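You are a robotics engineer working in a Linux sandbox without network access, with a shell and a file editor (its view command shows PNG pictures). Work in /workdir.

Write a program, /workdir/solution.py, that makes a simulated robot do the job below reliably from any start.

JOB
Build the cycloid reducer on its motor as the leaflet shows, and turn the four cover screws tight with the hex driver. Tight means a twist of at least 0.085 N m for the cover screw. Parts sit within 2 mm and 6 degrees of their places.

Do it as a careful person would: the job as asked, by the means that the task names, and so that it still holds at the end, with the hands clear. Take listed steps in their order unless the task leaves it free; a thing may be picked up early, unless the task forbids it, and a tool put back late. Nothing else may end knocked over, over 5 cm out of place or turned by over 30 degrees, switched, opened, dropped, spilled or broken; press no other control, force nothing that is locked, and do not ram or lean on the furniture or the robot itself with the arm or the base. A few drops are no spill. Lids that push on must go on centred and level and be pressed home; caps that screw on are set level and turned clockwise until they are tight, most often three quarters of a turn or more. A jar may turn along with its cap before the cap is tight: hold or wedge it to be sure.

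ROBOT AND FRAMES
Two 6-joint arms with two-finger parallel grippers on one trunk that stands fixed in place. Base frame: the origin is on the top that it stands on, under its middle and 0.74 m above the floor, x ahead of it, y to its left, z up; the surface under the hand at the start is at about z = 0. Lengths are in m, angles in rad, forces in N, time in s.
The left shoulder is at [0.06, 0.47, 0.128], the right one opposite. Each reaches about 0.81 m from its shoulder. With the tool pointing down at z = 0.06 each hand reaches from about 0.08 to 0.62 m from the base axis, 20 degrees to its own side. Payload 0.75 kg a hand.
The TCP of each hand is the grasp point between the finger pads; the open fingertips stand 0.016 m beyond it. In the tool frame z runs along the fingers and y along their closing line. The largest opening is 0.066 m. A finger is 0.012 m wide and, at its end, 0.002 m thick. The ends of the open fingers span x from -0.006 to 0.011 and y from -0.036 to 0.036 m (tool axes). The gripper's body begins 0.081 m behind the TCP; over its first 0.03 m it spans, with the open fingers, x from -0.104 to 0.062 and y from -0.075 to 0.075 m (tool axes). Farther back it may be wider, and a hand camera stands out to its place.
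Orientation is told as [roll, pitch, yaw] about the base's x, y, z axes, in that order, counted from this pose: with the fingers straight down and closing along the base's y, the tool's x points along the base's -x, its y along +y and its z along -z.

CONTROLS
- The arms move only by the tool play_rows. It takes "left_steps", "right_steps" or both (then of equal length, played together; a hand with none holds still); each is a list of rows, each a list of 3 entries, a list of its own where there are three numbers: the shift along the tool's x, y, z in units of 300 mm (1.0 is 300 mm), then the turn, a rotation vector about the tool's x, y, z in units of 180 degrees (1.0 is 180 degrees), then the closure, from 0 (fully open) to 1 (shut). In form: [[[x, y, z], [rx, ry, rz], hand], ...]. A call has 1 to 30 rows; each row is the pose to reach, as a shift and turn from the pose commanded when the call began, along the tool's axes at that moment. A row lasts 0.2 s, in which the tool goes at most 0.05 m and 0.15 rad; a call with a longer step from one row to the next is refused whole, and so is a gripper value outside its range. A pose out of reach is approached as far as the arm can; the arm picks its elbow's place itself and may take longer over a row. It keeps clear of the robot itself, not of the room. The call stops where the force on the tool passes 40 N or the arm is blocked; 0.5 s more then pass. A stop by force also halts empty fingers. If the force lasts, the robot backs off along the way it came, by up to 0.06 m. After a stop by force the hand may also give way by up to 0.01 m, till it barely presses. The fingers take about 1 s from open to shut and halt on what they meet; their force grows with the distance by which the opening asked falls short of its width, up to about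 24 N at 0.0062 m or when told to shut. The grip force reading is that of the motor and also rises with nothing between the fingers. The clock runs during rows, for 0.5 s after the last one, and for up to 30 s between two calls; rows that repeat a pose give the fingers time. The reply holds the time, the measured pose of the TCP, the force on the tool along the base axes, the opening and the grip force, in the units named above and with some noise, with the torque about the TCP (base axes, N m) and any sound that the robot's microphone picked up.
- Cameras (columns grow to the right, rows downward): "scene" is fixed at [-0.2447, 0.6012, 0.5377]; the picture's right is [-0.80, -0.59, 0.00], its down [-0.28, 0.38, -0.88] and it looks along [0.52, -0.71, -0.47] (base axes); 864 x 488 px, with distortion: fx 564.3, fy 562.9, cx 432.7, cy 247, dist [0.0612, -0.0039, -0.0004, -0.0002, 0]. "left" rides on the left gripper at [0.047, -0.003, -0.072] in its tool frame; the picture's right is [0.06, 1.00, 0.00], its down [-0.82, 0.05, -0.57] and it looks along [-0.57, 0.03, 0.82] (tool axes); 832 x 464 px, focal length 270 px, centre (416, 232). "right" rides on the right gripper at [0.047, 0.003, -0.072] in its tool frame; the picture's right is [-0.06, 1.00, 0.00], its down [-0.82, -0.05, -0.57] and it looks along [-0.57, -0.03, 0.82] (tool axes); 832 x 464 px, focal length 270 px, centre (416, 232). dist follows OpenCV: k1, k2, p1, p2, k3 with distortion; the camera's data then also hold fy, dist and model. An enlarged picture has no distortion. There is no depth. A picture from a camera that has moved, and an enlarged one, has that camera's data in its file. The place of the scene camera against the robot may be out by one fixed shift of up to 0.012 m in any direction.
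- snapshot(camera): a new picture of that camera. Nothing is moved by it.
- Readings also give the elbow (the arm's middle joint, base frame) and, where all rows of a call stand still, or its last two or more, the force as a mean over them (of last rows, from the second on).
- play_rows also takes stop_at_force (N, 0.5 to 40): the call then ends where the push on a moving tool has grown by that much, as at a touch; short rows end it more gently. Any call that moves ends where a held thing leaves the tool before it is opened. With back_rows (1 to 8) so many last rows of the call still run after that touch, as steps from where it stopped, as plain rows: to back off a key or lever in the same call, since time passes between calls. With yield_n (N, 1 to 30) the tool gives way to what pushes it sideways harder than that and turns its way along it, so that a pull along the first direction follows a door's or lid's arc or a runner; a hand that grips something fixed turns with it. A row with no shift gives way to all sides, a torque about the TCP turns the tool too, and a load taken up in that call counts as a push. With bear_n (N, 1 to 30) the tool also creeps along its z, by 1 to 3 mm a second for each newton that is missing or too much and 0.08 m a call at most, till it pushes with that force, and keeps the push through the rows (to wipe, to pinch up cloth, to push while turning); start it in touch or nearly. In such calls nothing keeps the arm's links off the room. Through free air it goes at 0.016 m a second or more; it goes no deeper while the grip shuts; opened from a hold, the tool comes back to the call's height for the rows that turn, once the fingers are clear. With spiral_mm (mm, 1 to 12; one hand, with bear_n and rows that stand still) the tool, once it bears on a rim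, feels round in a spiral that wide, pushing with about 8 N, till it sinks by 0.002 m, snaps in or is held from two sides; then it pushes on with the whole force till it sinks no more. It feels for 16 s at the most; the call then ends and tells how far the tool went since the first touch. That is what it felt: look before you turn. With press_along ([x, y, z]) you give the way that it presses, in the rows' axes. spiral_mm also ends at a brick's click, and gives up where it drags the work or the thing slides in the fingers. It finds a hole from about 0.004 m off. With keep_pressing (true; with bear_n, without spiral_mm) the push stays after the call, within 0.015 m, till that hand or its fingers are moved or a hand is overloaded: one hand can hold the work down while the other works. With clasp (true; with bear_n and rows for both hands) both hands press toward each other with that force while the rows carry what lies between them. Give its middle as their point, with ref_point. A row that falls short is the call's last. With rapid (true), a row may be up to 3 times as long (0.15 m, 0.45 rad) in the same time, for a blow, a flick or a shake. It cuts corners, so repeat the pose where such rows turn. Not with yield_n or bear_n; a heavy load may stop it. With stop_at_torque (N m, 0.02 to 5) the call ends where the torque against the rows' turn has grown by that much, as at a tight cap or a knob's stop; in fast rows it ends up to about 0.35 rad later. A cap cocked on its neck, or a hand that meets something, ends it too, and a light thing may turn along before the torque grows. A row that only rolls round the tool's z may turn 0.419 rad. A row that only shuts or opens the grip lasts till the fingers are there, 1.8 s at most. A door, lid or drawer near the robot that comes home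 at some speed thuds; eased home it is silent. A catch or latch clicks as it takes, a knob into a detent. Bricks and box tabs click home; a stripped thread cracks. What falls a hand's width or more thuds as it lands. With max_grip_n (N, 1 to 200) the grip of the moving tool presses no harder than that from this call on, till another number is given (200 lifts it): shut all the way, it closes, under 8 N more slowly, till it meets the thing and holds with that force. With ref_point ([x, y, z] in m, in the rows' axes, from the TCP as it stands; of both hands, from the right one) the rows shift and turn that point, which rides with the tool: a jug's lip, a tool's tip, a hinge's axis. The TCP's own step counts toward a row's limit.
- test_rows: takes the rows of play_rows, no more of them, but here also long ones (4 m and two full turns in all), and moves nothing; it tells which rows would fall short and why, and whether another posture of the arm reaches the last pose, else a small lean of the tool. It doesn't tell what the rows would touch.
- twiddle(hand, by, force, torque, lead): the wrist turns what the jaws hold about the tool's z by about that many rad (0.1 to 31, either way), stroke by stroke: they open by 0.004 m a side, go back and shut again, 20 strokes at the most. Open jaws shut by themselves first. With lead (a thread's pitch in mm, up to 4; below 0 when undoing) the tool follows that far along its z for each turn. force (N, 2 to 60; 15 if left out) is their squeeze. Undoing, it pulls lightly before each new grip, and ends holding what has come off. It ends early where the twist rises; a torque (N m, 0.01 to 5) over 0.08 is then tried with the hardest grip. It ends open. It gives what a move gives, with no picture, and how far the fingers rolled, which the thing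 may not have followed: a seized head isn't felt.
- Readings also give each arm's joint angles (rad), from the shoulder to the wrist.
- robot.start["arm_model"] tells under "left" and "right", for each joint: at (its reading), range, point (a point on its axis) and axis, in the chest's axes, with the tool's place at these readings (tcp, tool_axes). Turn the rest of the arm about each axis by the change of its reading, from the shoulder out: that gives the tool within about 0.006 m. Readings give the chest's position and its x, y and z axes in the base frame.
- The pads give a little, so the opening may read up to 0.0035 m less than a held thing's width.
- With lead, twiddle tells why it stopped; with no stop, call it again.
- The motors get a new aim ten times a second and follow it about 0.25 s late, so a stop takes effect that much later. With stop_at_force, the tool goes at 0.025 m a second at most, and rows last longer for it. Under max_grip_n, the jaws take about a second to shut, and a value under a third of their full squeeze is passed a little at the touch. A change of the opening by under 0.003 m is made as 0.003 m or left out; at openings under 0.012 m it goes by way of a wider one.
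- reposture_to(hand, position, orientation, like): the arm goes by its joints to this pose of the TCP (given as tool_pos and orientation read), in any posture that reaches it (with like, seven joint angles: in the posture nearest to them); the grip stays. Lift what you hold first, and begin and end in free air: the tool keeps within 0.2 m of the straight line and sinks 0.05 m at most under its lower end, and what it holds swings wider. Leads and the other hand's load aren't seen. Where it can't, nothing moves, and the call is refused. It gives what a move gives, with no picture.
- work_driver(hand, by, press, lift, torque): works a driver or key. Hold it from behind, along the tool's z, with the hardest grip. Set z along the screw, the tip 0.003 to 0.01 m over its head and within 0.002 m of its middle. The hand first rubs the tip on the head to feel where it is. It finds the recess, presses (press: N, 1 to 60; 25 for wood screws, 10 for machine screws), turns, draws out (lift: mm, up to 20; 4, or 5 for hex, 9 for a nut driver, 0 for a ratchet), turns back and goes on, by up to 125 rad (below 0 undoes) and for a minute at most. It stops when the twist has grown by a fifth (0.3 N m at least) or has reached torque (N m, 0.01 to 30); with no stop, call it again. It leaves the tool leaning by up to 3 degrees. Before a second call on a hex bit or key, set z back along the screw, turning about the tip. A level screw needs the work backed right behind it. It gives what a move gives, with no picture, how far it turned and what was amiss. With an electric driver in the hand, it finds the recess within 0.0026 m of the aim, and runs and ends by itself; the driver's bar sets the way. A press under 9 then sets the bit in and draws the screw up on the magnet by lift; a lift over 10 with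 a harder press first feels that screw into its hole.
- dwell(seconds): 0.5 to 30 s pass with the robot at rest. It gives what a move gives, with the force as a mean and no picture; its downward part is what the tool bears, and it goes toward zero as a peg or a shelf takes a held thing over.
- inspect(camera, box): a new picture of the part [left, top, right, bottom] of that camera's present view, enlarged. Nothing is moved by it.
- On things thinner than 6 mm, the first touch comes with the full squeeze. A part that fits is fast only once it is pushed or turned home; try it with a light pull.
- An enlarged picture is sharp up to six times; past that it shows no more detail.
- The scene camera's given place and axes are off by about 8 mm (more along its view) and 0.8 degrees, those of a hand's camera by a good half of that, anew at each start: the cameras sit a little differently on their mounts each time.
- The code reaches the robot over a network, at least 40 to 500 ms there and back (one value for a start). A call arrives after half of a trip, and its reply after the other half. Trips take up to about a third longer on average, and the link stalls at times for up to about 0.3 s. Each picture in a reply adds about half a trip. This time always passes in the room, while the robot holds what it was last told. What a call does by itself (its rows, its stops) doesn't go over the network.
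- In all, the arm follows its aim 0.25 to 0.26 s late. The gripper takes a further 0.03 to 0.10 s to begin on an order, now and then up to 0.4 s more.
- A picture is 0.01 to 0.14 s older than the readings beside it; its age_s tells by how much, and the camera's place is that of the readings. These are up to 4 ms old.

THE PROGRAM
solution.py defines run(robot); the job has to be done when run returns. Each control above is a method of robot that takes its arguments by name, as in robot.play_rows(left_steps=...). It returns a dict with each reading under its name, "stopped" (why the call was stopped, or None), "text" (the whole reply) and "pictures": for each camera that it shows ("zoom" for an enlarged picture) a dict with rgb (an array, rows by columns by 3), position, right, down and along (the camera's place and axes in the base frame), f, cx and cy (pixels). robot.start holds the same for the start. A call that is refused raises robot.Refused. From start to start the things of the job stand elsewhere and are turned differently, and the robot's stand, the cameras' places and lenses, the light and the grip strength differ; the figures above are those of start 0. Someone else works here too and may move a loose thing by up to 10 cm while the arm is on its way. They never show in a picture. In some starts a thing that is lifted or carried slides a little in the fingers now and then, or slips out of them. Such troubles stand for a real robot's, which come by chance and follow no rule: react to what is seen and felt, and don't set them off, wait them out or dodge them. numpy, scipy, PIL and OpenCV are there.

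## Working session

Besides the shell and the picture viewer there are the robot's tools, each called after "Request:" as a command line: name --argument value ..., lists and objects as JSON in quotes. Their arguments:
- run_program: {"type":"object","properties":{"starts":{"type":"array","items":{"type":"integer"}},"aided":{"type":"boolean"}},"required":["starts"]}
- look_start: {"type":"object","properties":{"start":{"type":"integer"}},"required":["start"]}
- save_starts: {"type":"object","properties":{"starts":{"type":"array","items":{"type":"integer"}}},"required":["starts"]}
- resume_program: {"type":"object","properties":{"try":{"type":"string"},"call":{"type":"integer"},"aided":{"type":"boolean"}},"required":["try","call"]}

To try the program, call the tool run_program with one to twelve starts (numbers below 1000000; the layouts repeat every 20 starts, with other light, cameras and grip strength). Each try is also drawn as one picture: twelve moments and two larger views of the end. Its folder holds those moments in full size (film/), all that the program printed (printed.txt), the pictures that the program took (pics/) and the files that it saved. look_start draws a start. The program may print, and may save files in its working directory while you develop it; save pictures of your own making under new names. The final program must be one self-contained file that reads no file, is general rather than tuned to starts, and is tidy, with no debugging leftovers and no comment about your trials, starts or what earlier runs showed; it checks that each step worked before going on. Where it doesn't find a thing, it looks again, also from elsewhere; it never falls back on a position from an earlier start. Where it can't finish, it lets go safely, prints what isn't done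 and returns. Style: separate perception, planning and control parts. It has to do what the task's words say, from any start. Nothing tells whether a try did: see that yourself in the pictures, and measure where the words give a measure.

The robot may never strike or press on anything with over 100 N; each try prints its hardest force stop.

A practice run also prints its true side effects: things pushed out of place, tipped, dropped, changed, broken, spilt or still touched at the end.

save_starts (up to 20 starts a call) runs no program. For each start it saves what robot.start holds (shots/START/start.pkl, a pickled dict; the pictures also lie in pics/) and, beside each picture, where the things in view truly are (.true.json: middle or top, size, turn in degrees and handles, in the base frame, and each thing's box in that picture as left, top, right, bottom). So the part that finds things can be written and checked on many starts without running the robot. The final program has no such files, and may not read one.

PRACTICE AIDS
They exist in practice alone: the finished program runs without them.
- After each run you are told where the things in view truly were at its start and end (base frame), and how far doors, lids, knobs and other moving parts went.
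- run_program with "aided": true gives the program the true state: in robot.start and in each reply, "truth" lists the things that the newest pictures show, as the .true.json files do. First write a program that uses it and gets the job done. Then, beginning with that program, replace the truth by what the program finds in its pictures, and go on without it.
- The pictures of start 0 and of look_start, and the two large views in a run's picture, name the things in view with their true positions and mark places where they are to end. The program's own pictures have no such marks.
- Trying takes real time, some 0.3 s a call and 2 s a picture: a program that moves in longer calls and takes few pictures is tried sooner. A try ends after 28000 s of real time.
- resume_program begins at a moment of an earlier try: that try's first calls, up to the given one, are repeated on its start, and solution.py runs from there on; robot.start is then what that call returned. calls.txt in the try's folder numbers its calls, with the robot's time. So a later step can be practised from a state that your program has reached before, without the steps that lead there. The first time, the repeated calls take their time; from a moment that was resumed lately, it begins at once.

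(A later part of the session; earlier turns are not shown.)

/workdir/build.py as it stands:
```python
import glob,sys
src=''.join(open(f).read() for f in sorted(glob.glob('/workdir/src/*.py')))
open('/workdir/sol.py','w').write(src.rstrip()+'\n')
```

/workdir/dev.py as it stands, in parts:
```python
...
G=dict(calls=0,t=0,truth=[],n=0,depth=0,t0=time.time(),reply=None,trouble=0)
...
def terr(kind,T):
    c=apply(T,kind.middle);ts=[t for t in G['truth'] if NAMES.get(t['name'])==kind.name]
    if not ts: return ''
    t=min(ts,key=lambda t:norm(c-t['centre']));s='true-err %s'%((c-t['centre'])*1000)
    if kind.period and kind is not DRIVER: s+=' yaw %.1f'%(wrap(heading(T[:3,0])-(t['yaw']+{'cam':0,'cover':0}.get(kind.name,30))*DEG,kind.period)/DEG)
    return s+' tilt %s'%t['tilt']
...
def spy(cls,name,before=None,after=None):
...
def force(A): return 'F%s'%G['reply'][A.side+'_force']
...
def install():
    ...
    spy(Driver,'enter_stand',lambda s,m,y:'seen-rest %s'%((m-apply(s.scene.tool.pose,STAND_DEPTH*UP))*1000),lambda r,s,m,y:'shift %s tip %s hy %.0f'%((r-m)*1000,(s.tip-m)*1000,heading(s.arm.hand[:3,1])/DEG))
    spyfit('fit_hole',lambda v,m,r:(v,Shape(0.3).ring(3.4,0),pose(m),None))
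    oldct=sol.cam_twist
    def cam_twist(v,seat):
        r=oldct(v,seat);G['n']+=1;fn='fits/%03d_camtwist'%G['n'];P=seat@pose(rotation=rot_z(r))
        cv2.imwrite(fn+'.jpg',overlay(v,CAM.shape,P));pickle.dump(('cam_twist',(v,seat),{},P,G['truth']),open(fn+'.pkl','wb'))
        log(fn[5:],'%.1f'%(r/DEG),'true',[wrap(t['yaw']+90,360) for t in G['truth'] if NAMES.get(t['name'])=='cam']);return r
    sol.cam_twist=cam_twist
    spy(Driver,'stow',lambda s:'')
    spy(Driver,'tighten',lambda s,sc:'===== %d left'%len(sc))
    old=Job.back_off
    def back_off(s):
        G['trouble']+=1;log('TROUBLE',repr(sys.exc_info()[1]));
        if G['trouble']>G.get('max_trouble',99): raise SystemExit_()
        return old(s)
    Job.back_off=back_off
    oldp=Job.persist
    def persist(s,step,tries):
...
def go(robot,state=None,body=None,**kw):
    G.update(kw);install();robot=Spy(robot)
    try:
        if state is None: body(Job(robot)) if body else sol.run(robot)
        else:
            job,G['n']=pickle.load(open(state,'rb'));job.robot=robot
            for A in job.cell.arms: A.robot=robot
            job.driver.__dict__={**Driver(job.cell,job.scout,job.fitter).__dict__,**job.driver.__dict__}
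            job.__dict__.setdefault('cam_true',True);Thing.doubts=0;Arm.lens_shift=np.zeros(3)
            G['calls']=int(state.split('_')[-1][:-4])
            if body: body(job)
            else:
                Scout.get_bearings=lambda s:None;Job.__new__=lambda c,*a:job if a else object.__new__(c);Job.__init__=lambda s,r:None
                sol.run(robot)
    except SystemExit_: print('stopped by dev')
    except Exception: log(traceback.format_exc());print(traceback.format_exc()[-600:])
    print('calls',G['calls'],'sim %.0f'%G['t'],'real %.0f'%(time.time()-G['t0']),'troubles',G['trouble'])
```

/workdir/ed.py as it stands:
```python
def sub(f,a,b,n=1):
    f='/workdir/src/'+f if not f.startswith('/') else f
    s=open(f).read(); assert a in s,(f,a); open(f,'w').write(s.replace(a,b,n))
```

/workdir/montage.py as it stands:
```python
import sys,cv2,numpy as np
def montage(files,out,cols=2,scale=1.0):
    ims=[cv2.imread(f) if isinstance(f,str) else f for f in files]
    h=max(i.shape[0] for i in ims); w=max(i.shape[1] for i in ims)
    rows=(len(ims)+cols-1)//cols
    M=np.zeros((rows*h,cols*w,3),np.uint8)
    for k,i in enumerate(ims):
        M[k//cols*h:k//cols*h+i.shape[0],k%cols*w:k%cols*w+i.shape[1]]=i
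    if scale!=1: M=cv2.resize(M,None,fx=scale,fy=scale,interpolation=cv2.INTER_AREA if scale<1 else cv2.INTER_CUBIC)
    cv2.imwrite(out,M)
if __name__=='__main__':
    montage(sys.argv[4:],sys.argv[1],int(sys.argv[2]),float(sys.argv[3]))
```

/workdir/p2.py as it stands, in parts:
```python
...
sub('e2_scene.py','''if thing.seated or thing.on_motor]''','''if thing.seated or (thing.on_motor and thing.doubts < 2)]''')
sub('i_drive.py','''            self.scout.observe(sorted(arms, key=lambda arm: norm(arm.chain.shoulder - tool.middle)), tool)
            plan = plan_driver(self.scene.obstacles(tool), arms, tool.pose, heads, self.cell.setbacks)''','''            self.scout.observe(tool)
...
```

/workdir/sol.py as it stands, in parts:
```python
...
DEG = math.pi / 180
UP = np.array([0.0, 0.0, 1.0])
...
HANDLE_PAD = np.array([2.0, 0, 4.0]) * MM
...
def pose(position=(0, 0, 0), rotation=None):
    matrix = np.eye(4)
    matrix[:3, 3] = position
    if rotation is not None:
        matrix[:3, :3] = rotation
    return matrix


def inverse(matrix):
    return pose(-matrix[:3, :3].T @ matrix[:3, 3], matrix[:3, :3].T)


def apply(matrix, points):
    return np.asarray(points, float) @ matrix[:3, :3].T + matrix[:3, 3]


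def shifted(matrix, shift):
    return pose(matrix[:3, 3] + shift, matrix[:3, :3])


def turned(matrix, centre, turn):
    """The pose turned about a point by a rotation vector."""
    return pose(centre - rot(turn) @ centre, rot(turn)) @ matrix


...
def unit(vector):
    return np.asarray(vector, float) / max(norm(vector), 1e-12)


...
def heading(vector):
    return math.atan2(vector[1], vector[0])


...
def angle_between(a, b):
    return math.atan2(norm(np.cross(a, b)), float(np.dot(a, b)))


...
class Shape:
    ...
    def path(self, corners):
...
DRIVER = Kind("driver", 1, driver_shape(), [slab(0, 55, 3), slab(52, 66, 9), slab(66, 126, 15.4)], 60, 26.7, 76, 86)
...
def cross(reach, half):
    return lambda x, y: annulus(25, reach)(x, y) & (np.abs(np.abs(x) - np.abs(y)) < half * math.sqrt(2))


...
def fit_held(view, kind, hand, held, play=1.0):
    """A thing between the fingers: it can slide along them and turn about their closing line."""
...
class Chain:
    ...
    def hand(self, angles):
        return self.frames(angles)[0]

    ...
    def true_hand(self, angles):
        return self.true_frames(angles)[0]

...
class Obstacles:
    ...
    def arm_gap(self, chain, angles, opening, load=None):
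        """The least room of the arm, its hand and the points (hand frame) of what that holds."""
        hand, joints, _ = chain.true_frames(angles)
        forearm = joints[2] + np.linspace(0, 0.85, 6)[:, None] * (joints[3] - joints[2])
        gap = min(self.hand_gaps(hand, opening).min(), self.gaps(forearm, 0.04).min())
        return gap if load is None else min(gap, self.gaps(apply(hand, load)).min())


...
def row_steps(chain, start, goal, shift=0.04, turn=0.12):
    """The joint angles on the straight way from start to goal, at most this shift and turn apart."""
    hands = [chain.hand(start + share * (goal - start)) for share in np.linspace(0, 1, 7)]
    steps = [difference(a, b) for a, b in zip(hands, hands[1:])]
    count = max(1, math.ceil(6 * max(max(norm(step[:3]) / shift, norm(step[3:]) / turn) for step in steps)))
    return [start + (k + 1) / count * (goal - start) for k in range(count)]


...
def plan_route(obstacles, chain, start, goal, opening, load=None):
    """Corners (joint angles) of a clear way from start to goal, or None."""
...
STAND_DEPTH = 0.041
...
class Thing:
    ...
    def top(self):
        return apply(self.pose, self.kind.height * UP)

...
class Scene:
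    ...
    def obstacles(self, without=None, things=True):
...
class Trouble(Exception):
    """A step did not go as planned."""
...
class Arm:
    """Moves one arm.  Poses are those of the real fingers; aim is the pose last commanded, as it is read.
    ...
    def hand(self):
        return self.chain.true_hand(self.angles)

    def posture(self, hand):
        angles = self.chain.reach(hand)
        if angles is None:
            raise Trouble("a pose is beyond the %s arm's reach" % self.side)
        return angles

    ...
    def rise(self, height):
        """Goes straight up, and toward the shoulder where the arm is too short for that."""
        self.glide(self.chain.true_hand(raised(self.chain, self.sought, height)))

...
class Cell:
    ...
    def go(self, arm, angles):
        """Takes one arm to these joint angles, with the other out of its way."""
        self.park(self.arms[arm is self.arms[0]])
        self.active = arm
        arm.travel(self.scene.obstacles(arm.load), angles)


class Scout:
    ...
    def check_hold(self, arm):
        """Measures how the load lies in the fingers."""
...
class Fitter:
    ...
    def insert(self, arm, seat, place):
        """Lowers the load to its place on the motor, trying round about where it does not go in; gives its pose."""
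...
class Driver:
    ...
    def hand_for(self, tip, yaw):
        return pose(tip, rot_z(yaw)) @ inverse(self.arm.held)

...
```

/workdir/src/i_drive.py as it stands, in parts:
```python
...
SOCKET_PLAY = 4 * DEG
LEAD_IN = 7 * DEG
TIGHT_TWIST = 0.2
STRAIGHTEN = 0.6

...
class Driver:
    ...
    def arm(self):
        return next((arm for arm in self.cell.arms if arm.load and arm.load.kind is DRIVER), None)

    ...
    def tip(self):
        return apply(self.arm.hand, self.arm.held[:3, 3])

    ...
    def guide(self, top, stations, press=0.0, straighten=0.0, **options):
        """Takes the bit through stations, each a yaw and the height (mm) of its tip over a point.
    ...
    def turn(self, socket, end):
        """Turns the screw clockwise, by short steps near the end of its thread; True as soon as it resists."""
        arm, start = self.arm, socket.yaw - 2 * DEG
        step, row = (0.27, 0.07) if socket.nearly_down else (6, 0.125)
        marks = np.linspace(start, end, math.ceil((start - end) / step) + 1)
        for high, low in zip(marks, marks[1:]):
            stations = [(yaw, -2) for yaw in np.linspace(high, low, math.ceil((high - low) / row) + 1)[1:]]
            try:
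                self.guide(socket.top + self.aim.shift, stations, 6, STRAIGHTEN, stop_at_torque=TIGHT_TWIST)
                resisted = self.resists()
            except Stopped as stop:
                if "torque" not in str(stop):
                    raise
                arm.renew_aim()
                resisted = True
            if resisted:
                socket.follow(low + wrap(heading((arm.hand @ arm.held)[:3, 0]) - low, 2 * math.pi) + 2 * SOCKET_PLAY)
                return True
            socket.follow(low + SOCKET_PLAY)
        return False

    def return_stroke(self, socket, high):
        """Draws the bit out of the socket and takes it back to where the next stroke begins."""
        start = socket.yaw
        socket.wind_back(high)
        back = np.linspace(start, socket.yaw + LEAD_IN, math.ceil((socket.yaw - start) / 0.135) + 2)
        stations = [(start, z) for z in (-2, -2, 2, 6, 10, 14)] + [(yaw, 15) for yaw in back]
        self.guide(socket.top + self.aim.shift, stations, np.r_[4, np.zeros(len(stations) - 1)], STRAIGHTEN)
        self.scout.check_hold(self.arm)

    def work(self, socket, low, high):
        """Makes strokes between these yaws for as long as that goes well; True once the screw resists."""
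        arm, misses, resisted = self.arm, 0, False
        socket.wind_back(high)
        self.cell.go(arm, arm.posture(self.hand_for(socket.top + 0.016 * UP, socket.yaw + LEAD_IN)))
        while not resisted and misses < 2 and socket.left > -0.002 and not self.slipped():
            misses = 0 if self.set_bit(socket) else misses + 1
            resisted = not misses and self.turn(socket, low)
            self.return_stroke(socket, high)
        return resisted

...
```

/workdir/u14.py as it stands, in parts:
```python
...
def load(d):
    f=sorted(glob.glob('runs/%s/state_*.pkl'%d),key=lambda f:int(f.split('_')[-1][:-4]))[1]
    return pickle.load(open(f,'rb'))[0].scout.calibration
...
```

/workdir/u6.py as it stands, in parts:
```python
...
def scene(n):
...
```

```bash
cd /workdir && ls runs | tail -3 && cat solution.py && python3 build.py && python3 -c "import sol; print('ok')" && grep -n "lens_shift" sol.py | head -5; ls -la --time-style=full-iso runs/071*/fits | awk '{print $7,$9}' | sed -n '4p;10p;20p;$p'; ls -la --time-style=full-iso runs/071*/solution.py runs/071*/state*; free -m
```

```text
069_start137
070_start137
071_start7
import sys; sys.path.insert(0,'/workdir')
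import dev
from sol import *
def body(job):
    s=job.scene.seated(SCREW)
    job.persist(lambda: job.driver.tighten(s),3);job.persist(job.leave,2)
def run(robot): dev.go(robot,state='/workdir/runs/052_start7/state_713.pkl',body=body,max_trouble=4,max_real=1100)
ok
1521:    The place that comes with a picture is off from the readings by lens_shift, which is fixed in the base frame.
1531:        self.lens_shift = self.lens.camera[:3, 3] - apply(self.reading, seat)
1532:        self.mount = self.given_mount = inverse(self.reading) @ shifted(self.lens.camera, -self.lens_shift)
1666:        self.read(shifted(view.camera, -self.lens_shift) @ inverse(self.given_mount))
05:06:03.334844560 116_fallen_driver.jpg
05:06:34.391233892 119_held_driver.jpg
05:07:09.743660719 124_held_driver.jpg
05:07:47.936462436 130_held_driver.pkl
-rw-r--r-- 1 agent agent    305 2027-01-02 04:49:27.983900490 +0000 runs/071_start7/solution.py
-rw-r--r-- 1 agent agent 343096 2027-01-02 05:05:58.703232387 +0000 runs/071_start7/state_713.pkl
               total        used        free      shared  buff/cache   available
Mem:            3984         418        3451          13         361        3565
Swap:              0           0           0
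```

```bash
cd /workdir && sed -i 's/    G.update(kw);install();robot=Spy(robot)/    G.update(kw,t0=time.time());install();robot=Spy(robot)/' dev.py && sed -i 's/max_real=1100/max_real=2400/' solution.py
```

```text
(no output)
```

Request:
resume_program --try "052_start7" --call 713 --aided true

```text
start 7: the program ran to its end; ended at 1717 s after 466 calls; force stops 0; side effects: cy driver is still touched; picture: runs/072_start7/film.png
truly, at the start (base frame, m): ring roller middle [0.289, 0.204, 0.008], turned 95.0 degrees; ring roller middle [0.105, 0.031, 0.008], turned 150.0 degrees; ring roller middle [0.254, 0.285, 0.008], turned 132.0 degrees; ring roller middle [0.25, 0.156, 0.008], turned -78.0 degrees; ring roller middle [0.198, -0.041, 0.008], turned 46.0 degrees; ring roller middle [0.399, 0.146, 0.008], turned -45.0 degrees; ring roller middle [0.218, 0.205, 0.008], turned -95.0 degrees; eccentric cam middle [0.174, 0.303, 0.009], turned 152.0 degrees; cycloid disc middle [0.36, 0.274, 0.009], turned -89.0 degrees; output flange middle [0.18, 0.121, 0.025], turned -137.0 degrees; output bearing middle [0.403, -0.097, 0.006], turned -155.0 degrees; reducer cover middle [0.366, -0.41, 0.01], turned -76.0 degrees; cover screw middle [0.342, -0.152, 0.004], turned 65.0 degrees; cover screw middle [0.145, -0.05, 0.004], turned -11.0 degrees; cover screw middle [0.451, -0.193, 0.004], turned 16.0 degrees; cover screw middle [0.262, -0.106, 0.004], turned -166.0 degrees
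truly, at the end (base frame, m): ring roller middle [0.301, 0.06, 0.068], turned 82.0 degrees; ring roller middle [0.32, -0.024, 0.068], turned 120.0 degrees; ring roller middle [0.339, 0.06, 0.068], turned -78.0 degrees; ring roller middle [0.354, -0.007, 0.068], turned 14.0 degrees; ring roller middle [0.363, 0.03, 0.068], turned -66.0 degrees; ring roller middle [0.277, 0.03, 0.068], turned -98.0 degrees; cycloid disc middle [0.32, 0.018, 0.069], turned -91.0 degrees; output flange middle [0.32, 0.02, 0.086], turned -149.0 degrees; output bearing middle [0.32, 0.02, 0.088], turned -154.0 degrees; reducer cover middle [0.32, 0.021, 0.096], turned 0.0 degrees; cover screw middle [0.372, -0.032, 0.094], turned 171.0 degrees; cover screw middle [0.268, 0.072, 0.088], turned -108.0 degrees; cover screw middle [0.372, 0.072, 0.094], turned -167.0 degrees; cover screw middle [0.268, -0.032, 0.094], turned 166.0 degrees; stubby hex driver middle [0.284, -0.182, 0.165], turned -96.0 degrees; leaflet middle [0.579, 0.044, 0.133], turned -89.0 degrees
Trying again, since the driver does not lie in the fingers as it should
Trying again, since the driver does not lie in the fingers as it should
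Traceback (most recent call last):
  File "/workdir/dev.py", line 150, in go
    if body: body(job)
             ~~~~^^^^^
  File "solution.py", line 6, in body
    job.persist(lambda: job.driver.tighten(s),3);job.persist(job.leave,2)
                                                 ~~~~~~~~~~~^^^^^^^^^^^^^
  File "/workdir/dev.py", line 137, in persist
    return oldp(s,step,tries)
  File "/workdir/sol.py", line 2280, in persist
    raise Trouble("too many tries")
sol.Trouble: too many tries

calls 1179 sim 1716 real 933 troubles 2
```

```bash
cd /workdir && grep -v "held_driver" runs/072*/log.txt | cut -c1-170 | tail -30; grep -c OUT runs/072*/log.txt;  grep -c peck runs/072*/log.txt; grep TROUBLE runs/072*/log.txt
```

```text
[1121 1619s]   166_resting_driver 0.64/369 [-1.   0.4 -0.   0.5  0.3 -0.5] true-err [-4.7 -2.3 -1. ] tilt 0 0.1s
[1124 1625s]  167_fallen_driver 0.65/610 [-0.4 -0.3  0.7 -0.1 -0.   0.2] true-err [-4.1 -3.  -0.3] tilt 0 0.1s
[1124 1625s]  take right driver at [ 280. -208.   67.] lean 35 cost 0.0
[1127 1631s]   168_resting_driver 0.68/318 [-0.6  0.7 -0.3  0.3  0.2  0.1] true-err [-4.7 -2.3 -0.5] tilt 0 0.1s
[1130 1634s]   sink -> [-0.   0.2 -0.5 -0.2 -0.  -0.2] trim [ 0.3 -0.   0.9]
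[1150 1657s]   lower -> [-0.6 -0.2 -0.5  0.1 -0.1 -0.1] F[-0.4, -0.8, 0.3]
[1152 1661s]  take -> w 26.0
[1157 1668s]   171_assembly 0.76/190 [ 0.4  0.4  0.8 -0.4  0.3  0. ]  0.5s
[1158 1668s]   172_seated_screw 0.84/193 [-0.3 -0.2 -0.9  0.1 -0.5  0. ] true-err [-3.6 -2.  -0.5] tilt 0 0.1s
[1158 1668s]  sight -> left -0.9 T [0.099]
[1163 1678s]  peck yaw 108 ([5]) aim [-1.  -0.6] poised [ 1.4 -1.5] tip [-1.5  1.   0. ] OUT left -0.9 T [0.099] held [ 0.  -0.1 -0.1 -0.3 -0.2 -0.2] Q0.10 hy 137
[1169 1687s]  peck yaw 164 ([1]) aim [-1.  -0.6] poised [ 0.4 -0. ] tip [-1.1 -0.2 -3.7] in left -0.9 T [0.099] held [-1.2  0.7 -0.   0.4  0.8  0.3] Q0.14 hy -167
[1170 1690s]  turn -> 100 tip [-0.7 -1.1 -3.5] STOP yaw 158 turned 10 0.29!
[1172 1692s] stow 
[1175 1701s] TROUBLE Trouble('the driver does not lie in the fingers as it should')
[1176 1708s] stow 
[1178 1709s] TROUBLE Trouble('the driver does not lie in the fingers as it should')
[1179 1716s] Traceback (most recent call last):
  File "/workdir/dev.py", line 150, in go
    if body: body(job)
             ~~~~^^^^^
  File "solution.py", line 6, in body
    job.persist(lambda: job.driver.tighten(s),3);job.persist(job.leave,2)
                                                 ~~~~~~~~~~~^^^^^^^^^^^^^
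  File "/workdir/dev.py", line 137, in persist
    return oldp(s,step,tries)
  File "/workdir/sol.py", line 2280, in persist
    raise Trouble("too many tries")
sol.Trouble: too many tries

4
42
[1175 1701s] TROUBLE Trouble('the driver does not lie in the fingers as it should')
[1178 1709s] TROUBLE Trouble('the driver does not lie in the fingers as it should')
```

```bash
cd /workdir && grep -v "held_driver" runs/072*/log.txt | cut -c1-150 | tail -58 | head -30; tail -30 runs/072*/log.txt | grep held_driver | cut -c1-150; grep -E "stow|take right" runs/072*/log.txt | cut -c1-60; ls runs/072*/fits/*.jpg | tail -6 | xargs python3 montage.py v/m.png 3 0.6
```

```text
[961 1382s]  turn -> 100 tip [ 0.7  0.5 -3.8]  0.11 0.04 0.03 0.05 0.06
[967 1392s]  peck yaw 164 ([0]) aim [-1.  -0.4] poised [-0.3  0.1] tip [-0.9 -0.1 -3.4] in left 1.1 T [0.101] held [ 0.5 -2.8  4.6 -2.9 -0.8  0.2] Q0.
[972 1399s]  turn -> 100 tip [ 0.6  0.1 -3.7]  0.06 0.02 0.00 0.04 0.06
[978 1409s]  peck yaw 164 ([-1]) aim [-1.  -0.4] poised [-0.3  1. ] tip [-0.9  0.4 -3.9] in left 1.0 T [0.101] held [ 0.6 -2.6  4.7 -2.6 -0.9 -0.1] Q0
[983 1416s]  turn -> 100 tip [ 1.3  0.7 -3.8]  0.09 0.04 0.06 0.05 0.07
[989 1426s]  peck yaw 164 ([1]) aim [-1.  -0.4] poised [0.4 1.4] tip [-0.8 -1.1 -3.5] in left 0.8 T [0.1] held [ 0.2 -1.9  4.8 -2.2 -0.6 -0. ] Q0.10 h
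[994 1432s]  turn -> 100 tip [-0.1 -0.2 -3.7]  0.08 0.02 -0.01 0.02 0.10
[1000 1442s]  peck yaw 164 ([1]) aim [-1.  -0.4] poised [-0.6  0.6] tip [-1.  -0.9 -3.8] in left 0.6 T [0.1] held [ 0.6 -2.9  5.  -3.  -0.9 -0.1] Q0.0
[1005 1449s]  turn -> 100 tip [ 0.8  0.5 -3.7]  0.07 0.06 0.03 0.03 0.09
[1011 1458s]  peck yaw 164 ([-1]) aim [-1.  -0.4] poised [ 0.2 -1.3] tip [-1.2 -0.4 -3.5] in left 0.5 T [0.1] held [ 1.  -3.2  5.3 -3.2 -1.2  0. ] Q0.
[1016 1466s]  turn -> 100 tip [ 1.   1.1 -3.9]  0.02 0.01 0.02 0.01 0.09
[1022 1475s]  peck yaw 164 ([-1]) aim [-1.  -0.4] poised [0.2 0.4] tip [-0.9 -0.2 -3.6] in left 0.3 T [0.1] held [ 0.5 -2.9  5.7 -3.  -0.8  0.4] Q0.13
[1027 1483s]  turn -> 100 tip [ 0.7  0.2 -3.6]  0.09 0.01 0.01 0.05 0.10
[1033 1492s]  peck yaw 164 ([0]) aim [-1.  -0.4] poised [0.2 0.9] tip [-0.8 -0.6 -3.5] in left 0.1 T [0.1] held [ 0.3 -2.6  5.7 -2.8 -0.7  0.2] Q0.08 
[1038 1500s]  turn -> 100 tip [ 0.6  0.5 -3.7]  0.09 0.08 0.02 0.06 0.06
[1044 1509s]  peck yaw 164 ([-1]) aim [-1.  -0.4] poised [0.  1.1] tip [-1.  -0.6 -3.7] in left -0.0 T [0.1] held [ 0.5 -2.8  5.9 -3.  -0.9  0.1] Q0.1
[1049 1516s]  turn -> 100 tip [-0.2 -0.4 -3.8]  0.08 0.01 0.04 0.01 0.10
[1055 1525s]  peck yaw 164 ([1]) aim [-1.  -0.4] poised [ 1.3 -0.3] tip [-0.7 -1.1 -3.7] in left -0.2 T [0.099] held [ 1.  -3.7  6.3 -3.9 -1.3  0.4] Q
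[1060 1533s]  turn -> 100 tip [ 1.4  0.7 -3.6]  0.07 0.07 0.01 0.08 0.06
[1066 1543s]  peck yaw 164 ([-1]) aim [-1.  -0.4] poised [1.4 0.4] tip [-0.8 -0.8 -3.8] in left -0.4 T [0.099] held [ 1.3 -3.3  6.5 -3.5 -1.5  0.2] Q0
[1071 1550s]  turn -> 100 tip [ 1.1  0.7 -3.7]  0.05 0.02 0.03 0.07 0.04
[1077 1560s]  peck yaw 164 ([2]) aim [-1.  -0.6] poised [0.  0.3] tip [-1.1 -1.1 -3.7] in left -0.5 T [0.099] held [ 1.  -2.8  6.7 -3.2 -1.3  0.3] Q0.
[1082 1568s]  turn -> 100 tip [ 0.6  0.2 -3.7]  0.09 0.03 0.04 0.07 0.23
[1084 1571s]  stow 
[1088 1579s]   163_hole 1.00/70 [ 0.4 -0.1  0.  -0.  -0.  -0. ]  0.0s
[1088 1579s]   enter_stand seen-rest [ 0.4 -0.1  0. ]
[1105 1601s]   enter_stand -> shift [ 0.  -0.4  0. ] tip [ 0.4 -1.2 -5.9] hy 30
[1117 1615s]   lower -> [ 0.2 -0.2  0.7 -0.2 -0.1 -0.2] F[0.0, -1.1, 3.9]
[1121 1619s]   166_resting_driver 0.64/369 [-1.   0.4 -0.   0.5  0.3 -0.5] true-err [-4.7 -2.3 -1. ] tilt 0 0.1s
[1124 1625s]  167_fallen_driver 0.65/610 [-0.4 -0.3  0.7 -0.1 -0.   0.2] true-err [-4.1 -3.  -0.3] tilt 0 0.1s
[1165 1682s]  173_held_driver 0.73/629 [ 0.1 -0.2  0.1 -0.8 -0.9  0.5] true-err [-3.7 -2.2 -0.4] tilt 2 0.1s
[1172 1692s]  174_held_driver 0.58/644 [ 0.1  1.5 -0.4  4.2 -0.2 -1.3] true-err [-3.5 -3.   0.6] tilt 4 0.1s
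[1172 1692s]  175_held_driver 0.74/646 [-0.2  2.2 -0.6  6.3  0.4 -0.7] true-err [-3.8 -2.3  0.4] tilt 4 0.5s
[1175 1701s]  176_held_driver 0.08/647 [ 2.4 -3.6  1.7 -2.5 -1.6  0.7] true-err [-9.2  3.1 -0.9] tilt 40 0.1s
[1175 1701s]  177_held_driver 0.18/588 [ 0.8  7.4 -6.5  7.1  4.3  9.4] true-err [-10.8  14.   -9.1] tilt 40 0.6s
[1175 1701s]  178_held_driver 0.19/615 [  6.8   8.  -10.9   3.6   2.3   5.9] true-err [ -4.8  14.7 -13.5] tilt 40 5.0s
[1178 1709s]  179_held_driver 0.09/655 [-1.9 -3.2  1.5 -2.3  0.9 -0.6] true-err [-13.9   3.3  -0.9] tilt 40 0.1s
[1178 1709s]  180_held_driver 0.16/584 [ 0.2  8.4 -6.3  6.5  4.  10. ] true-err [-11.8  15.   -8.7] tilt 40 0.6s
[1178 1709s]  181_held_driver 0.20/444 [ 17.3 -19.5 -10.3 -15.1 -31.1 -59.3] true-err [  5.3 -12.9 -12.7] tilt 40 5.1s
[716 992s]  take right driver at [ 281. -208.   67.] lean 35
[1084 1571s]  stow 
[1124 1625s]  take right driver at [ 280. -208.   67.] lean 
[1172 1692s] stow 
[1176 1708s] stow 
```

View /workdir/v/m.png

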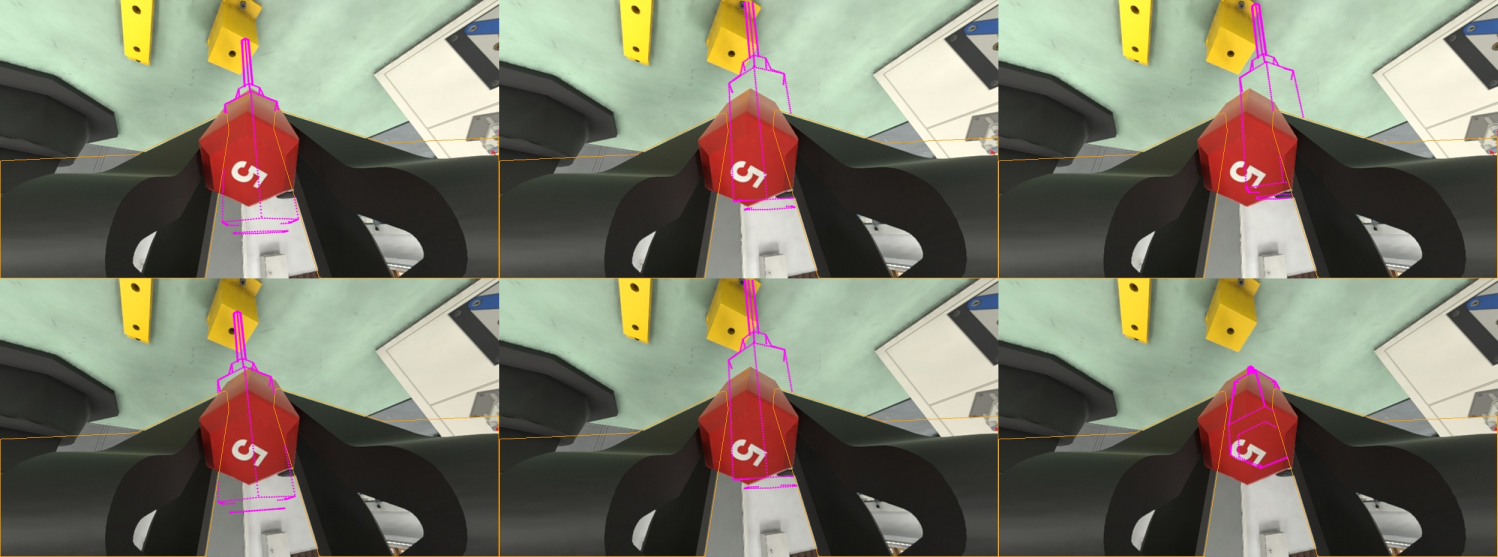

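```bash
cd /workdir && cat src/e1_plan.py | sed -n 1,128p; tail -12 runs/072*/calls.txt | head -8; ls runs/072*/film
```

```text
# ======================================================================================
# Planning: keeping clear of things
# ======================================================================================


@functools.lru_cache(64)
def hand_spheres(opening):
    """Spheres (x, y, z, radius; hand frame) that fill the gripper at this opening."""
    spheres = []
    for z in (17, 13, 8, 2, -5, -13, -22, -32, -43, -55, -68):
        back, front, inner, outer = (np.interp(-z, (-17, 8, 50, 81), edge) for edge in (
            (-1.5, -10.5, -25, -25), (8.6, 13.4, 22, 25), (0, 2.5, 5, 5), (1.8, 12.9, 32, 30)))
        spheres += [(x, side * (opening / 2 / MM + y), z, 0 if z > -10 else 3)
                    for x in np.linspace(back, front, 3) for y in (inner, outer) for side in (-1, 1)]
    spheres += [(x, y, -98, 22) for x in (-4, 24) for y in (-60, -30, 0, 30, 60)]
    spheres += [(47, 0, -92, 17), (-80, 0, -125, 35), (-42, 0, -112, 22), (0, 0, -140, 38), (0, 0, -200, 45)]
    return np.array(spheres) * MM


class Obstacles:
    """The bench top and a set of slabs."""

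    def __init__(self, slabs):
        self.middles = np.array([middle for middle, _, _ in slabs])
        self.halves = np.array([half for _, half, _ in slabs])
        self.radii = np.array([radius for _, _, radius in slabs])

    def distances(self, points, chosen=slice(None)):
        """From each chosen slab (rows) to each point (columns)."""
        middles = self.middles[chosen]
        beyond = np.abs((points - middles[:, None, :3, 3]) @ middles[:, :3, :3]) - self.halves[chosen, None]
        x, y, up = np.moveaxis(beyond, 2, 0)
        out = np.hypot(np.maximum(x, 0), np.maximum(y, 0)) + np.minimum(np.maximum(x, y), 0) - self.radii[chosen, None]
        return np.hypot(np.maximum(out, 0), np.maximum(up, 0)) + np.minimum(np.maximum(out, up), 0)

    def gaps(self, points, radii=0.0, bench=True):
        """How much room each of these spheres has, counted up to 0.05 m."""
        middle = points.mean(0)
        near = self.distances(middle[None])[:, 0] < (np.linalg.norm(points - middle, axis=1) + radii).max() + 0.05
        room = self.distances(points, near).min(0, initial=1.0)
        return np.minimum((np.minimum(room, points[:, 2]) if bench else room) - radii, 0.05)

    def hides(self, point, eye):
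        return self.distances(point + np.linspace(0, 1, 60)[:, None] ** 2 * (eye - point)).min() < 0

    def above(self, point):
        """The first place over this point that is clear of the slabs."""
        line = point + np.arange(1, 60)[:, None] * MM * UP
        return line[np.argmax(self.distances(line).min(0) > 0.5 * MM)]

    def support(self, place):
        """The top of the low block that lies under this place, or else the bench."""
        tops = self.middles[:, 2, 3] + self.halves[:, 2]
        under = [top for k, top in enumerate(tops) if top < 0.07 and self.halves[k, 0] > 0
                 and self.distances(np.array([[*place[:2], top - MM]]), [k])[0, 0] < 0]
        return np.array([*place[:2], max(under, default=0.0)])

    def hand_gaps(self, hand, opening):
        spheres = hand_spheres(round(opening, 3))
        return self.gaps(apply(hand, spheres[:, :3]), spheres[:, 3])

    def arm_gap(self, chain, angles, opening, load=None):
        """The least room of the arm, its hand and the points (hand frame) of what that holds."""
        hand, joints, _ = chain.true_frames(angles)
        forearm = joints[2] + np.linspace(0, 0.85, 6)[:, None] * (joints[3] - joints[2])
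        gap = min(self.hand_gaps(hand, opening).min(), self.gaps(forearm, 0.04).min())
        return gap if load is None else min(gap, self.gaps(apply(hand, load)).min())


def strain(chain, angles):
    """0 for an easy posture, growing toward the joints' ends and the singular postures; inf beyond."""
    if angles is None:
        return math.inf
    room = np.r_[angles - chain.LOW, chain.HIGH - angles, angles[4] - 0.15, [angles[2] - chain.BEND - 0.22] * 2]
    return math.inf if room.min() < 0.08 else float(np.sum(np.maximum(1 - room / 0.5, 0) ** 2))


def row_steps(chain, start, goal, shift=0.04, turn=0.12):
    """The joint angles on the straight way from start to goal, at most this shift and turn apart."""
    hands = [chain.hand(start + share * (goal - start)) for share in np.linspace(0, 1, 7)]
    steps = [difference(a, b) for a, b in zip(hands, hands[1:])]
    count = max(1, math.ceil(6 * max(max(norm(step[:3]) / shift, norm(step[3:]) / turn) for step in steps)))
    return [start + (k + 1) / count * (goal - start) for k in range(count)]


def raised(chain, angles, lift):
    """The posture with the hand lifted, and drawn in toward the shoulder as far as that takes."""
    hand = shifted(chain.hand(angles), lift * UP)
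    inward = unit((chain.shoulder - hand[:3, 3]) * (1, 1, 0))
    for pull in np.arange(0, 0.2, 0.01):
        higher = chain.angles(shifted(hand, pull * inward))
        if strain(chain, higher) < math.inf and np.abs(higher - angles).max() < 1.5:
            return higher
    return angles


def plan_route(obstacles, chain, start, goal, opening, load=None):
    """Corners (joint angles) of a clear way from start to goal, or None."""
    ends = [(chain.hand(end)[:3, 3], obstacles.arm_gap(chain, end, opening, load)) for end in (start, goal)]

    @functools.cache
    def shortfall(a, b):
        worst = 0.0
        for angles in row_steps(chain, np.array(a), np.array(b), 0.012, 0.07):
            place = chain.hand(angles)[:3, 3]
            wanted = min([0.022] + [0.8 * gap - 0.001 + 0.25 * norm(place - end) for end, gap in ends])
            worst = max(worst, wanted - obstacles.arm_gap(chain, angles, opening, load))
            if worst > 0.015:
                break
        return worst

    def length(corners):
        return sum(norm((np.array(b) - a) * (3, 3, 2, 0.7, 1, 0.5)) for a, b in zip(corners, corners[1:]))

    lifts = (0, 0.03, 0.07, 0.12, 0.18)
    firsts, lasts = ({tuple(raised(chain, end, lift) if lift else end) for lift in lifts} for end in (start, goal))
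    middles = [[]] + [[tuple(np.r_[base, -0.35, 1.6, 0, 1.6, (start[5] + goal[5]) / 2])]
                      for base in (start[0], goal[0], (start[0] + goal[0]) / 2, 0.5)]
    routes = sorted(([tuple(start), first, *middle, last, tuple(goal)]
                     for first in firsts for last in lasts for middle in middles), key=length)
    for allowed in (0.0, 0.007, 0.014):
        for corners in routes:
            legs = [(a, b) for a, b in zip(corners, corners[1:]) if a != b]
            if all(shortfall(a, b) <= allowed for a, b in legs):
                return [np.array(b) for _, b in legs]
    return None


1168 1684.6 s play_rows
1169 1687.4 s play_rows
1170 1689.5 s play_rows
1171 1691.9 s play_rows
1172 1692.0 s inspect
1173 1698.8 s play_rows
1174 1700.6 s play_rows
1175 1700.7 s inspect
00_985s.png
01_1039s.png
02_1096s.png
03_1154s.png
04_1216s.png
05_1280s.png
06_1348s.png
07_1420s.png
08_1495s.png
09_1578s.png
10_1661s.png
11_1717s.png
```

```bash
cd /workdir && cat > u48.py <<'E'
from dev import *
Arm.lens_shift=np.zeros(3)
job,_=pickle.load(open('runs/072_start7/state_1172.pkl','rb'));D=job.driver;A=D.arm;tool=job.scene.tool
mouth,yaw=apply(tool.pose,STAND_DEPTH*UP),heading(tool.pose[:3,0]);hand=D.hand_for(mouth,yaw)
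ahead=unit((mouth-apply(hand,A.mount[:3,3]))*(1,1,0));goal=A.posture(shifted(hand,0.022*UP-0.03*ahead+0.014*np.cross(UP,ahead)))
ob=job.scene.obstacles(A.load);load=apply(A.held,DRIVER.points)
c=plan_route(ob,A.chain,A.angles,goal,A.opening,load);print(len(c),A.aim_known,A.angles,goal)
P=[A.angles]
for k in c: P+=row_steps(A.chain,P[-1],k)+[k]
for q in P: print(apply(A.chain.true_hand(q),A.held[:3,3])*1000,'gap %.1f'%(ob.arm_gap(A.chain,q,A.opening,load)*1000),q)
E
python3 u48.py | cut -c1-120 | head -40
```

```text
2 True [ 1.1  0.5  1.1  0.5  1.1 -0.9] [ 1.2  0.2  1.6 -0.4  1.6  2.2]
[264.4  69.3  95.5] gap -2.2 [ 1.1  0.5  1.1  0.5  1.1 -0.9]
[259.9  57.5  93.9] gap 0.9 [ 1.1  0.5  1.1  0.4  1.1 -0.8]
[255.5  45.9  92.7] gap 8.2 [ 1.1  0.5  1.1  0.4  1.2 -0.7]
[251.4  34.6  92. ] gap 19.2 [ 1.1  0.5  1.1  0.4  1.2 -0.6]
[247.5  23.5  91.7] gap 22.3 [ 1.1  0.4  1.2  0.3  1.2 -0.4]
[243.8  12.7  91.8] gap 27.6 [ 1.1  0.4  1.2  0.3  1.2 -0.3]
[240.4   2.3  92.1] gap 28.5 [ 1.1  0.4  1.2  0.3  1.3 -0.2]
[237.3  -7.8  92.7] gap 23.6 [ 1.1  0.4  1.2  0.3  1.3 -0.1]
[234.5 -17.6  93.6] gap 20.2 [ 1.1  0.4  1.2  0.2  1.3 -0. ]
[232.1 -27.   94.6] gap 19.4 [1.1 0.4 1.2 0.2 1.3 0.1]
[230.  -36.   95.8] gap 21.0 [1.1 0.4 1.2 0.2 1.4 0.2]
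[228.3 -44.6  97.1] gap 24.3 [1.1 0.4 1.2 0.1 1.4 0.3]
[227.  -53.   98.5] gap 28.8 [1.1 0.4 1.2 0.1 1.4 0.4]
[226.2 -61.  100. ] gap 33.7 [1.1 0.3 1.3 0.1 1.4 0.5]
[225.9 -68.8 101.5] gap 39.1 [1.1 0.3 1.3 0.  1.5 0.6]
[226.  -76.3 103. ] gap 44.4 [1.1 0.3 1.3 0.  1.5 0.7]
[226.7 -83.7 104.6] gap 49.8 [ 1.1  0.3  1.3 -0.   1.5  0.8]
[227.9 -90.9 106.2] gap 50.0 [ 1.1  0.3  1.3 -0.   1.5  1. ]
[229.6 -98.  107.9] gap 50.0 [ 1.1  0.3  1.3 -0.1  1.6  1.1]
[ 231.9 -105.1  109.7] gap 50.0 [ 1.1  0.3  1.3 -0.1  1.6  1.2]
[ 234.7 -112.2  111.6] gap 50.0 [ 1.1  0.3  1.3 -0.1  1.6  1.3]
[ 238.  -119.3  113.6] gap 50.0 [ 1.1  0.3  1.3 -0.2  1.6  1.4]
[ 241.8 -126.6  115.9] gap 50.0 [ 1.1  0.2  1.4 -0.2  1.7  1.5]
[ 246.2 -134.   118.4] gap 50.0 [ 1.1  0.2  1.4 -0.2  1.7  1.6]
[ 250.9 -141.6  121.2] gap 50.0 [ 1.1  0.2  1.4 -0.3  1.7  1.7]
[ 256.1 -149.4  124.3] gap 50.0 [ 1.1  0.2  1.4 -0.3  1.7  1.8]
[ 261.6 -157.5  127.8] gap 50.0 [ 1.1  0.2  1.4 -0.3  1.7  1.9]
[ 267.5 -165.9  131.8] gap 50.0 [ 1.2  0.2  1.4 -0.3  1.8  2. ]
[ 273.5 -174.5  136.4] gap 50.0 [ 1.2  0.2  1.4 -0.4  1.8  2.1]
[ 273.5 -174.5  136.4] gap 50.0 [ 1.2  0.2  1.4 -0.4  1.8  2.1]
[ 275.2 -173.   101.4] gap 50.0 [ 1.2  0.2  1.5 -0.4  1.7  2.2]
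[ 274.2 -174.5   66.5] gap 24.6 [ 1.2  0.2  1.6 -0.4  1.6  2.2]
[ 274.2 -174.5   66.5] gap 24.6 [ 1.2  0.2  1.6 -0.4  1.6  2.2]
```

```bash
cd /workdir
python3 - <<'E'
from ed import sub
sub('i_drive.py','TIGHT_TWIST = 0.2\n','TIGHT_TWIST = 0.24\n')
sub('i_drive.py','- low, 2 * math.pi) + 2 * SOCKET_PLAY)','- low, 2 * math.pi) + 3 * SOCKET_PLAY)')
sub('i_drive.py','''    def return_stroke(self, socket, high):''','''    def draw_out(self, socket):
        """Takes the twist off the bit and lifts it, waggling it the more, the longer it sticks in the socket."""
        waggle = list(zip((0, 0, 0, 1, 1, 0, -1, -1, 0, 1, 0), (-3, -3, -2, -1, 0, 1, 2, 3, 4, 5, 5)))
        for swing in np.array([2, 4, 6, 8, 10]) * DEG:
            self.guide(socket.top + self.aim.shift, [(socket.yaw + way * swing, z) for way, z in waggle])
            if self.tip[2] > socket.top[2] + 0.001:
                return self.arm.rise(0.011)
        raise Trouble("the bit sticks in a screw")

    def return_stroke(self, socket, high):''')
sub('i_drive.py','''STRAIGHTEN)
        self.scout.check_hold(self.arm)

    def work''','''STRAIGHTEN)
        if self.tip[2] < socket.top[2] + 0.005:
            self.draw_out(socket)

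    def work''')
sub('i_drive.py','''            self.return_stroke(socket, high)
        return resisted''','''            if resisted:
                self.draw_out(socket)
            else:
                self.return_stroke(socket, high)
            self.scout.check_hold(arm)
        return resisted''')
sub('/workdir/dev.py',"    spy(Driver,'stow',lambda s:'')","    spy(Driver,'stow',lambda s:'')\n    spy(Driver,'draw_out',lambda s,k:'',lambda r,s,k:'tip %s %s'%((s.tip-k.top)*1000,force(s.arm)))")
E
python3 build.py; cat > u49.py <<'E'
from dev import *
import glob
for k in ('176','179'):
    n,(view,kind,hand,held,play),kw,P,G['truth']=pickle.load(open(glob.glob('runs/072*/fits/%s*.pkl'%k)[0],'rb'))
    pads=hand@pose(HANDLE_PAD);out=[]
    t=time.process_time()
    for turn in np.arange(-1,1.01,.2):
        r=fit_held(view,kind,hand,inverse(hand)@turned(hand@held,pads[:3,3],turn*hand[:3,1]),2.5);out.append((r.share,r.count,turn,r))
    for s,c,turn,r in sorted(out,key=lambda o:-o[0])[:3]: print(k,'%.2f/%d %.1f'%(s,c,turn),'tilt %.0f'%(angle_between(r.pose[:3,2],UP)/DEG),terr(DRIVER,r.pose),time.process_time()-t)
E
python3 u49.py
```

```text
176 0.49/182 -1.0 tilt 47 true-err [-3.5 -5.8  3.9] tilt 40 4.6492017919999995
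176 0.39/210 -0.6 tilt 48 true-err [-11.8  -9.6   0.3] tilt 40 4.649373192
176 0.31/310 -0.4 tilt 36 true-err [-2.8 -5.5 -4.6] tilt 40 4.649598823
179 0.38/162 -1.0 tilt 49 true-err [-4.4 -9.3  5.2] tilt 40 4.616071474
179 0.36/217 -0.6 tilt 47 true-err [-11.7  -8.5   0.5] tilt 40 4.616212303999999
179 0.28/246 -0.8 tilt 47 true-err [-1.8 -8.5 -4. ] tilt 40 4.616307083999999
```

```bash
cd /workdir && cat > stub.py <<'E'
import sys; sys.path.insert(0,'/workdir'); import dev
def run(robot): dev.go(robot,max_trouble=14,max_real=8500,aims=0)
E
cp stub.py solution.py; du -sh runs; df -h /workdir | tail -1
```

```text
6.8G	runs
/dev/vda        252G  9.2G   72G  12% /
```

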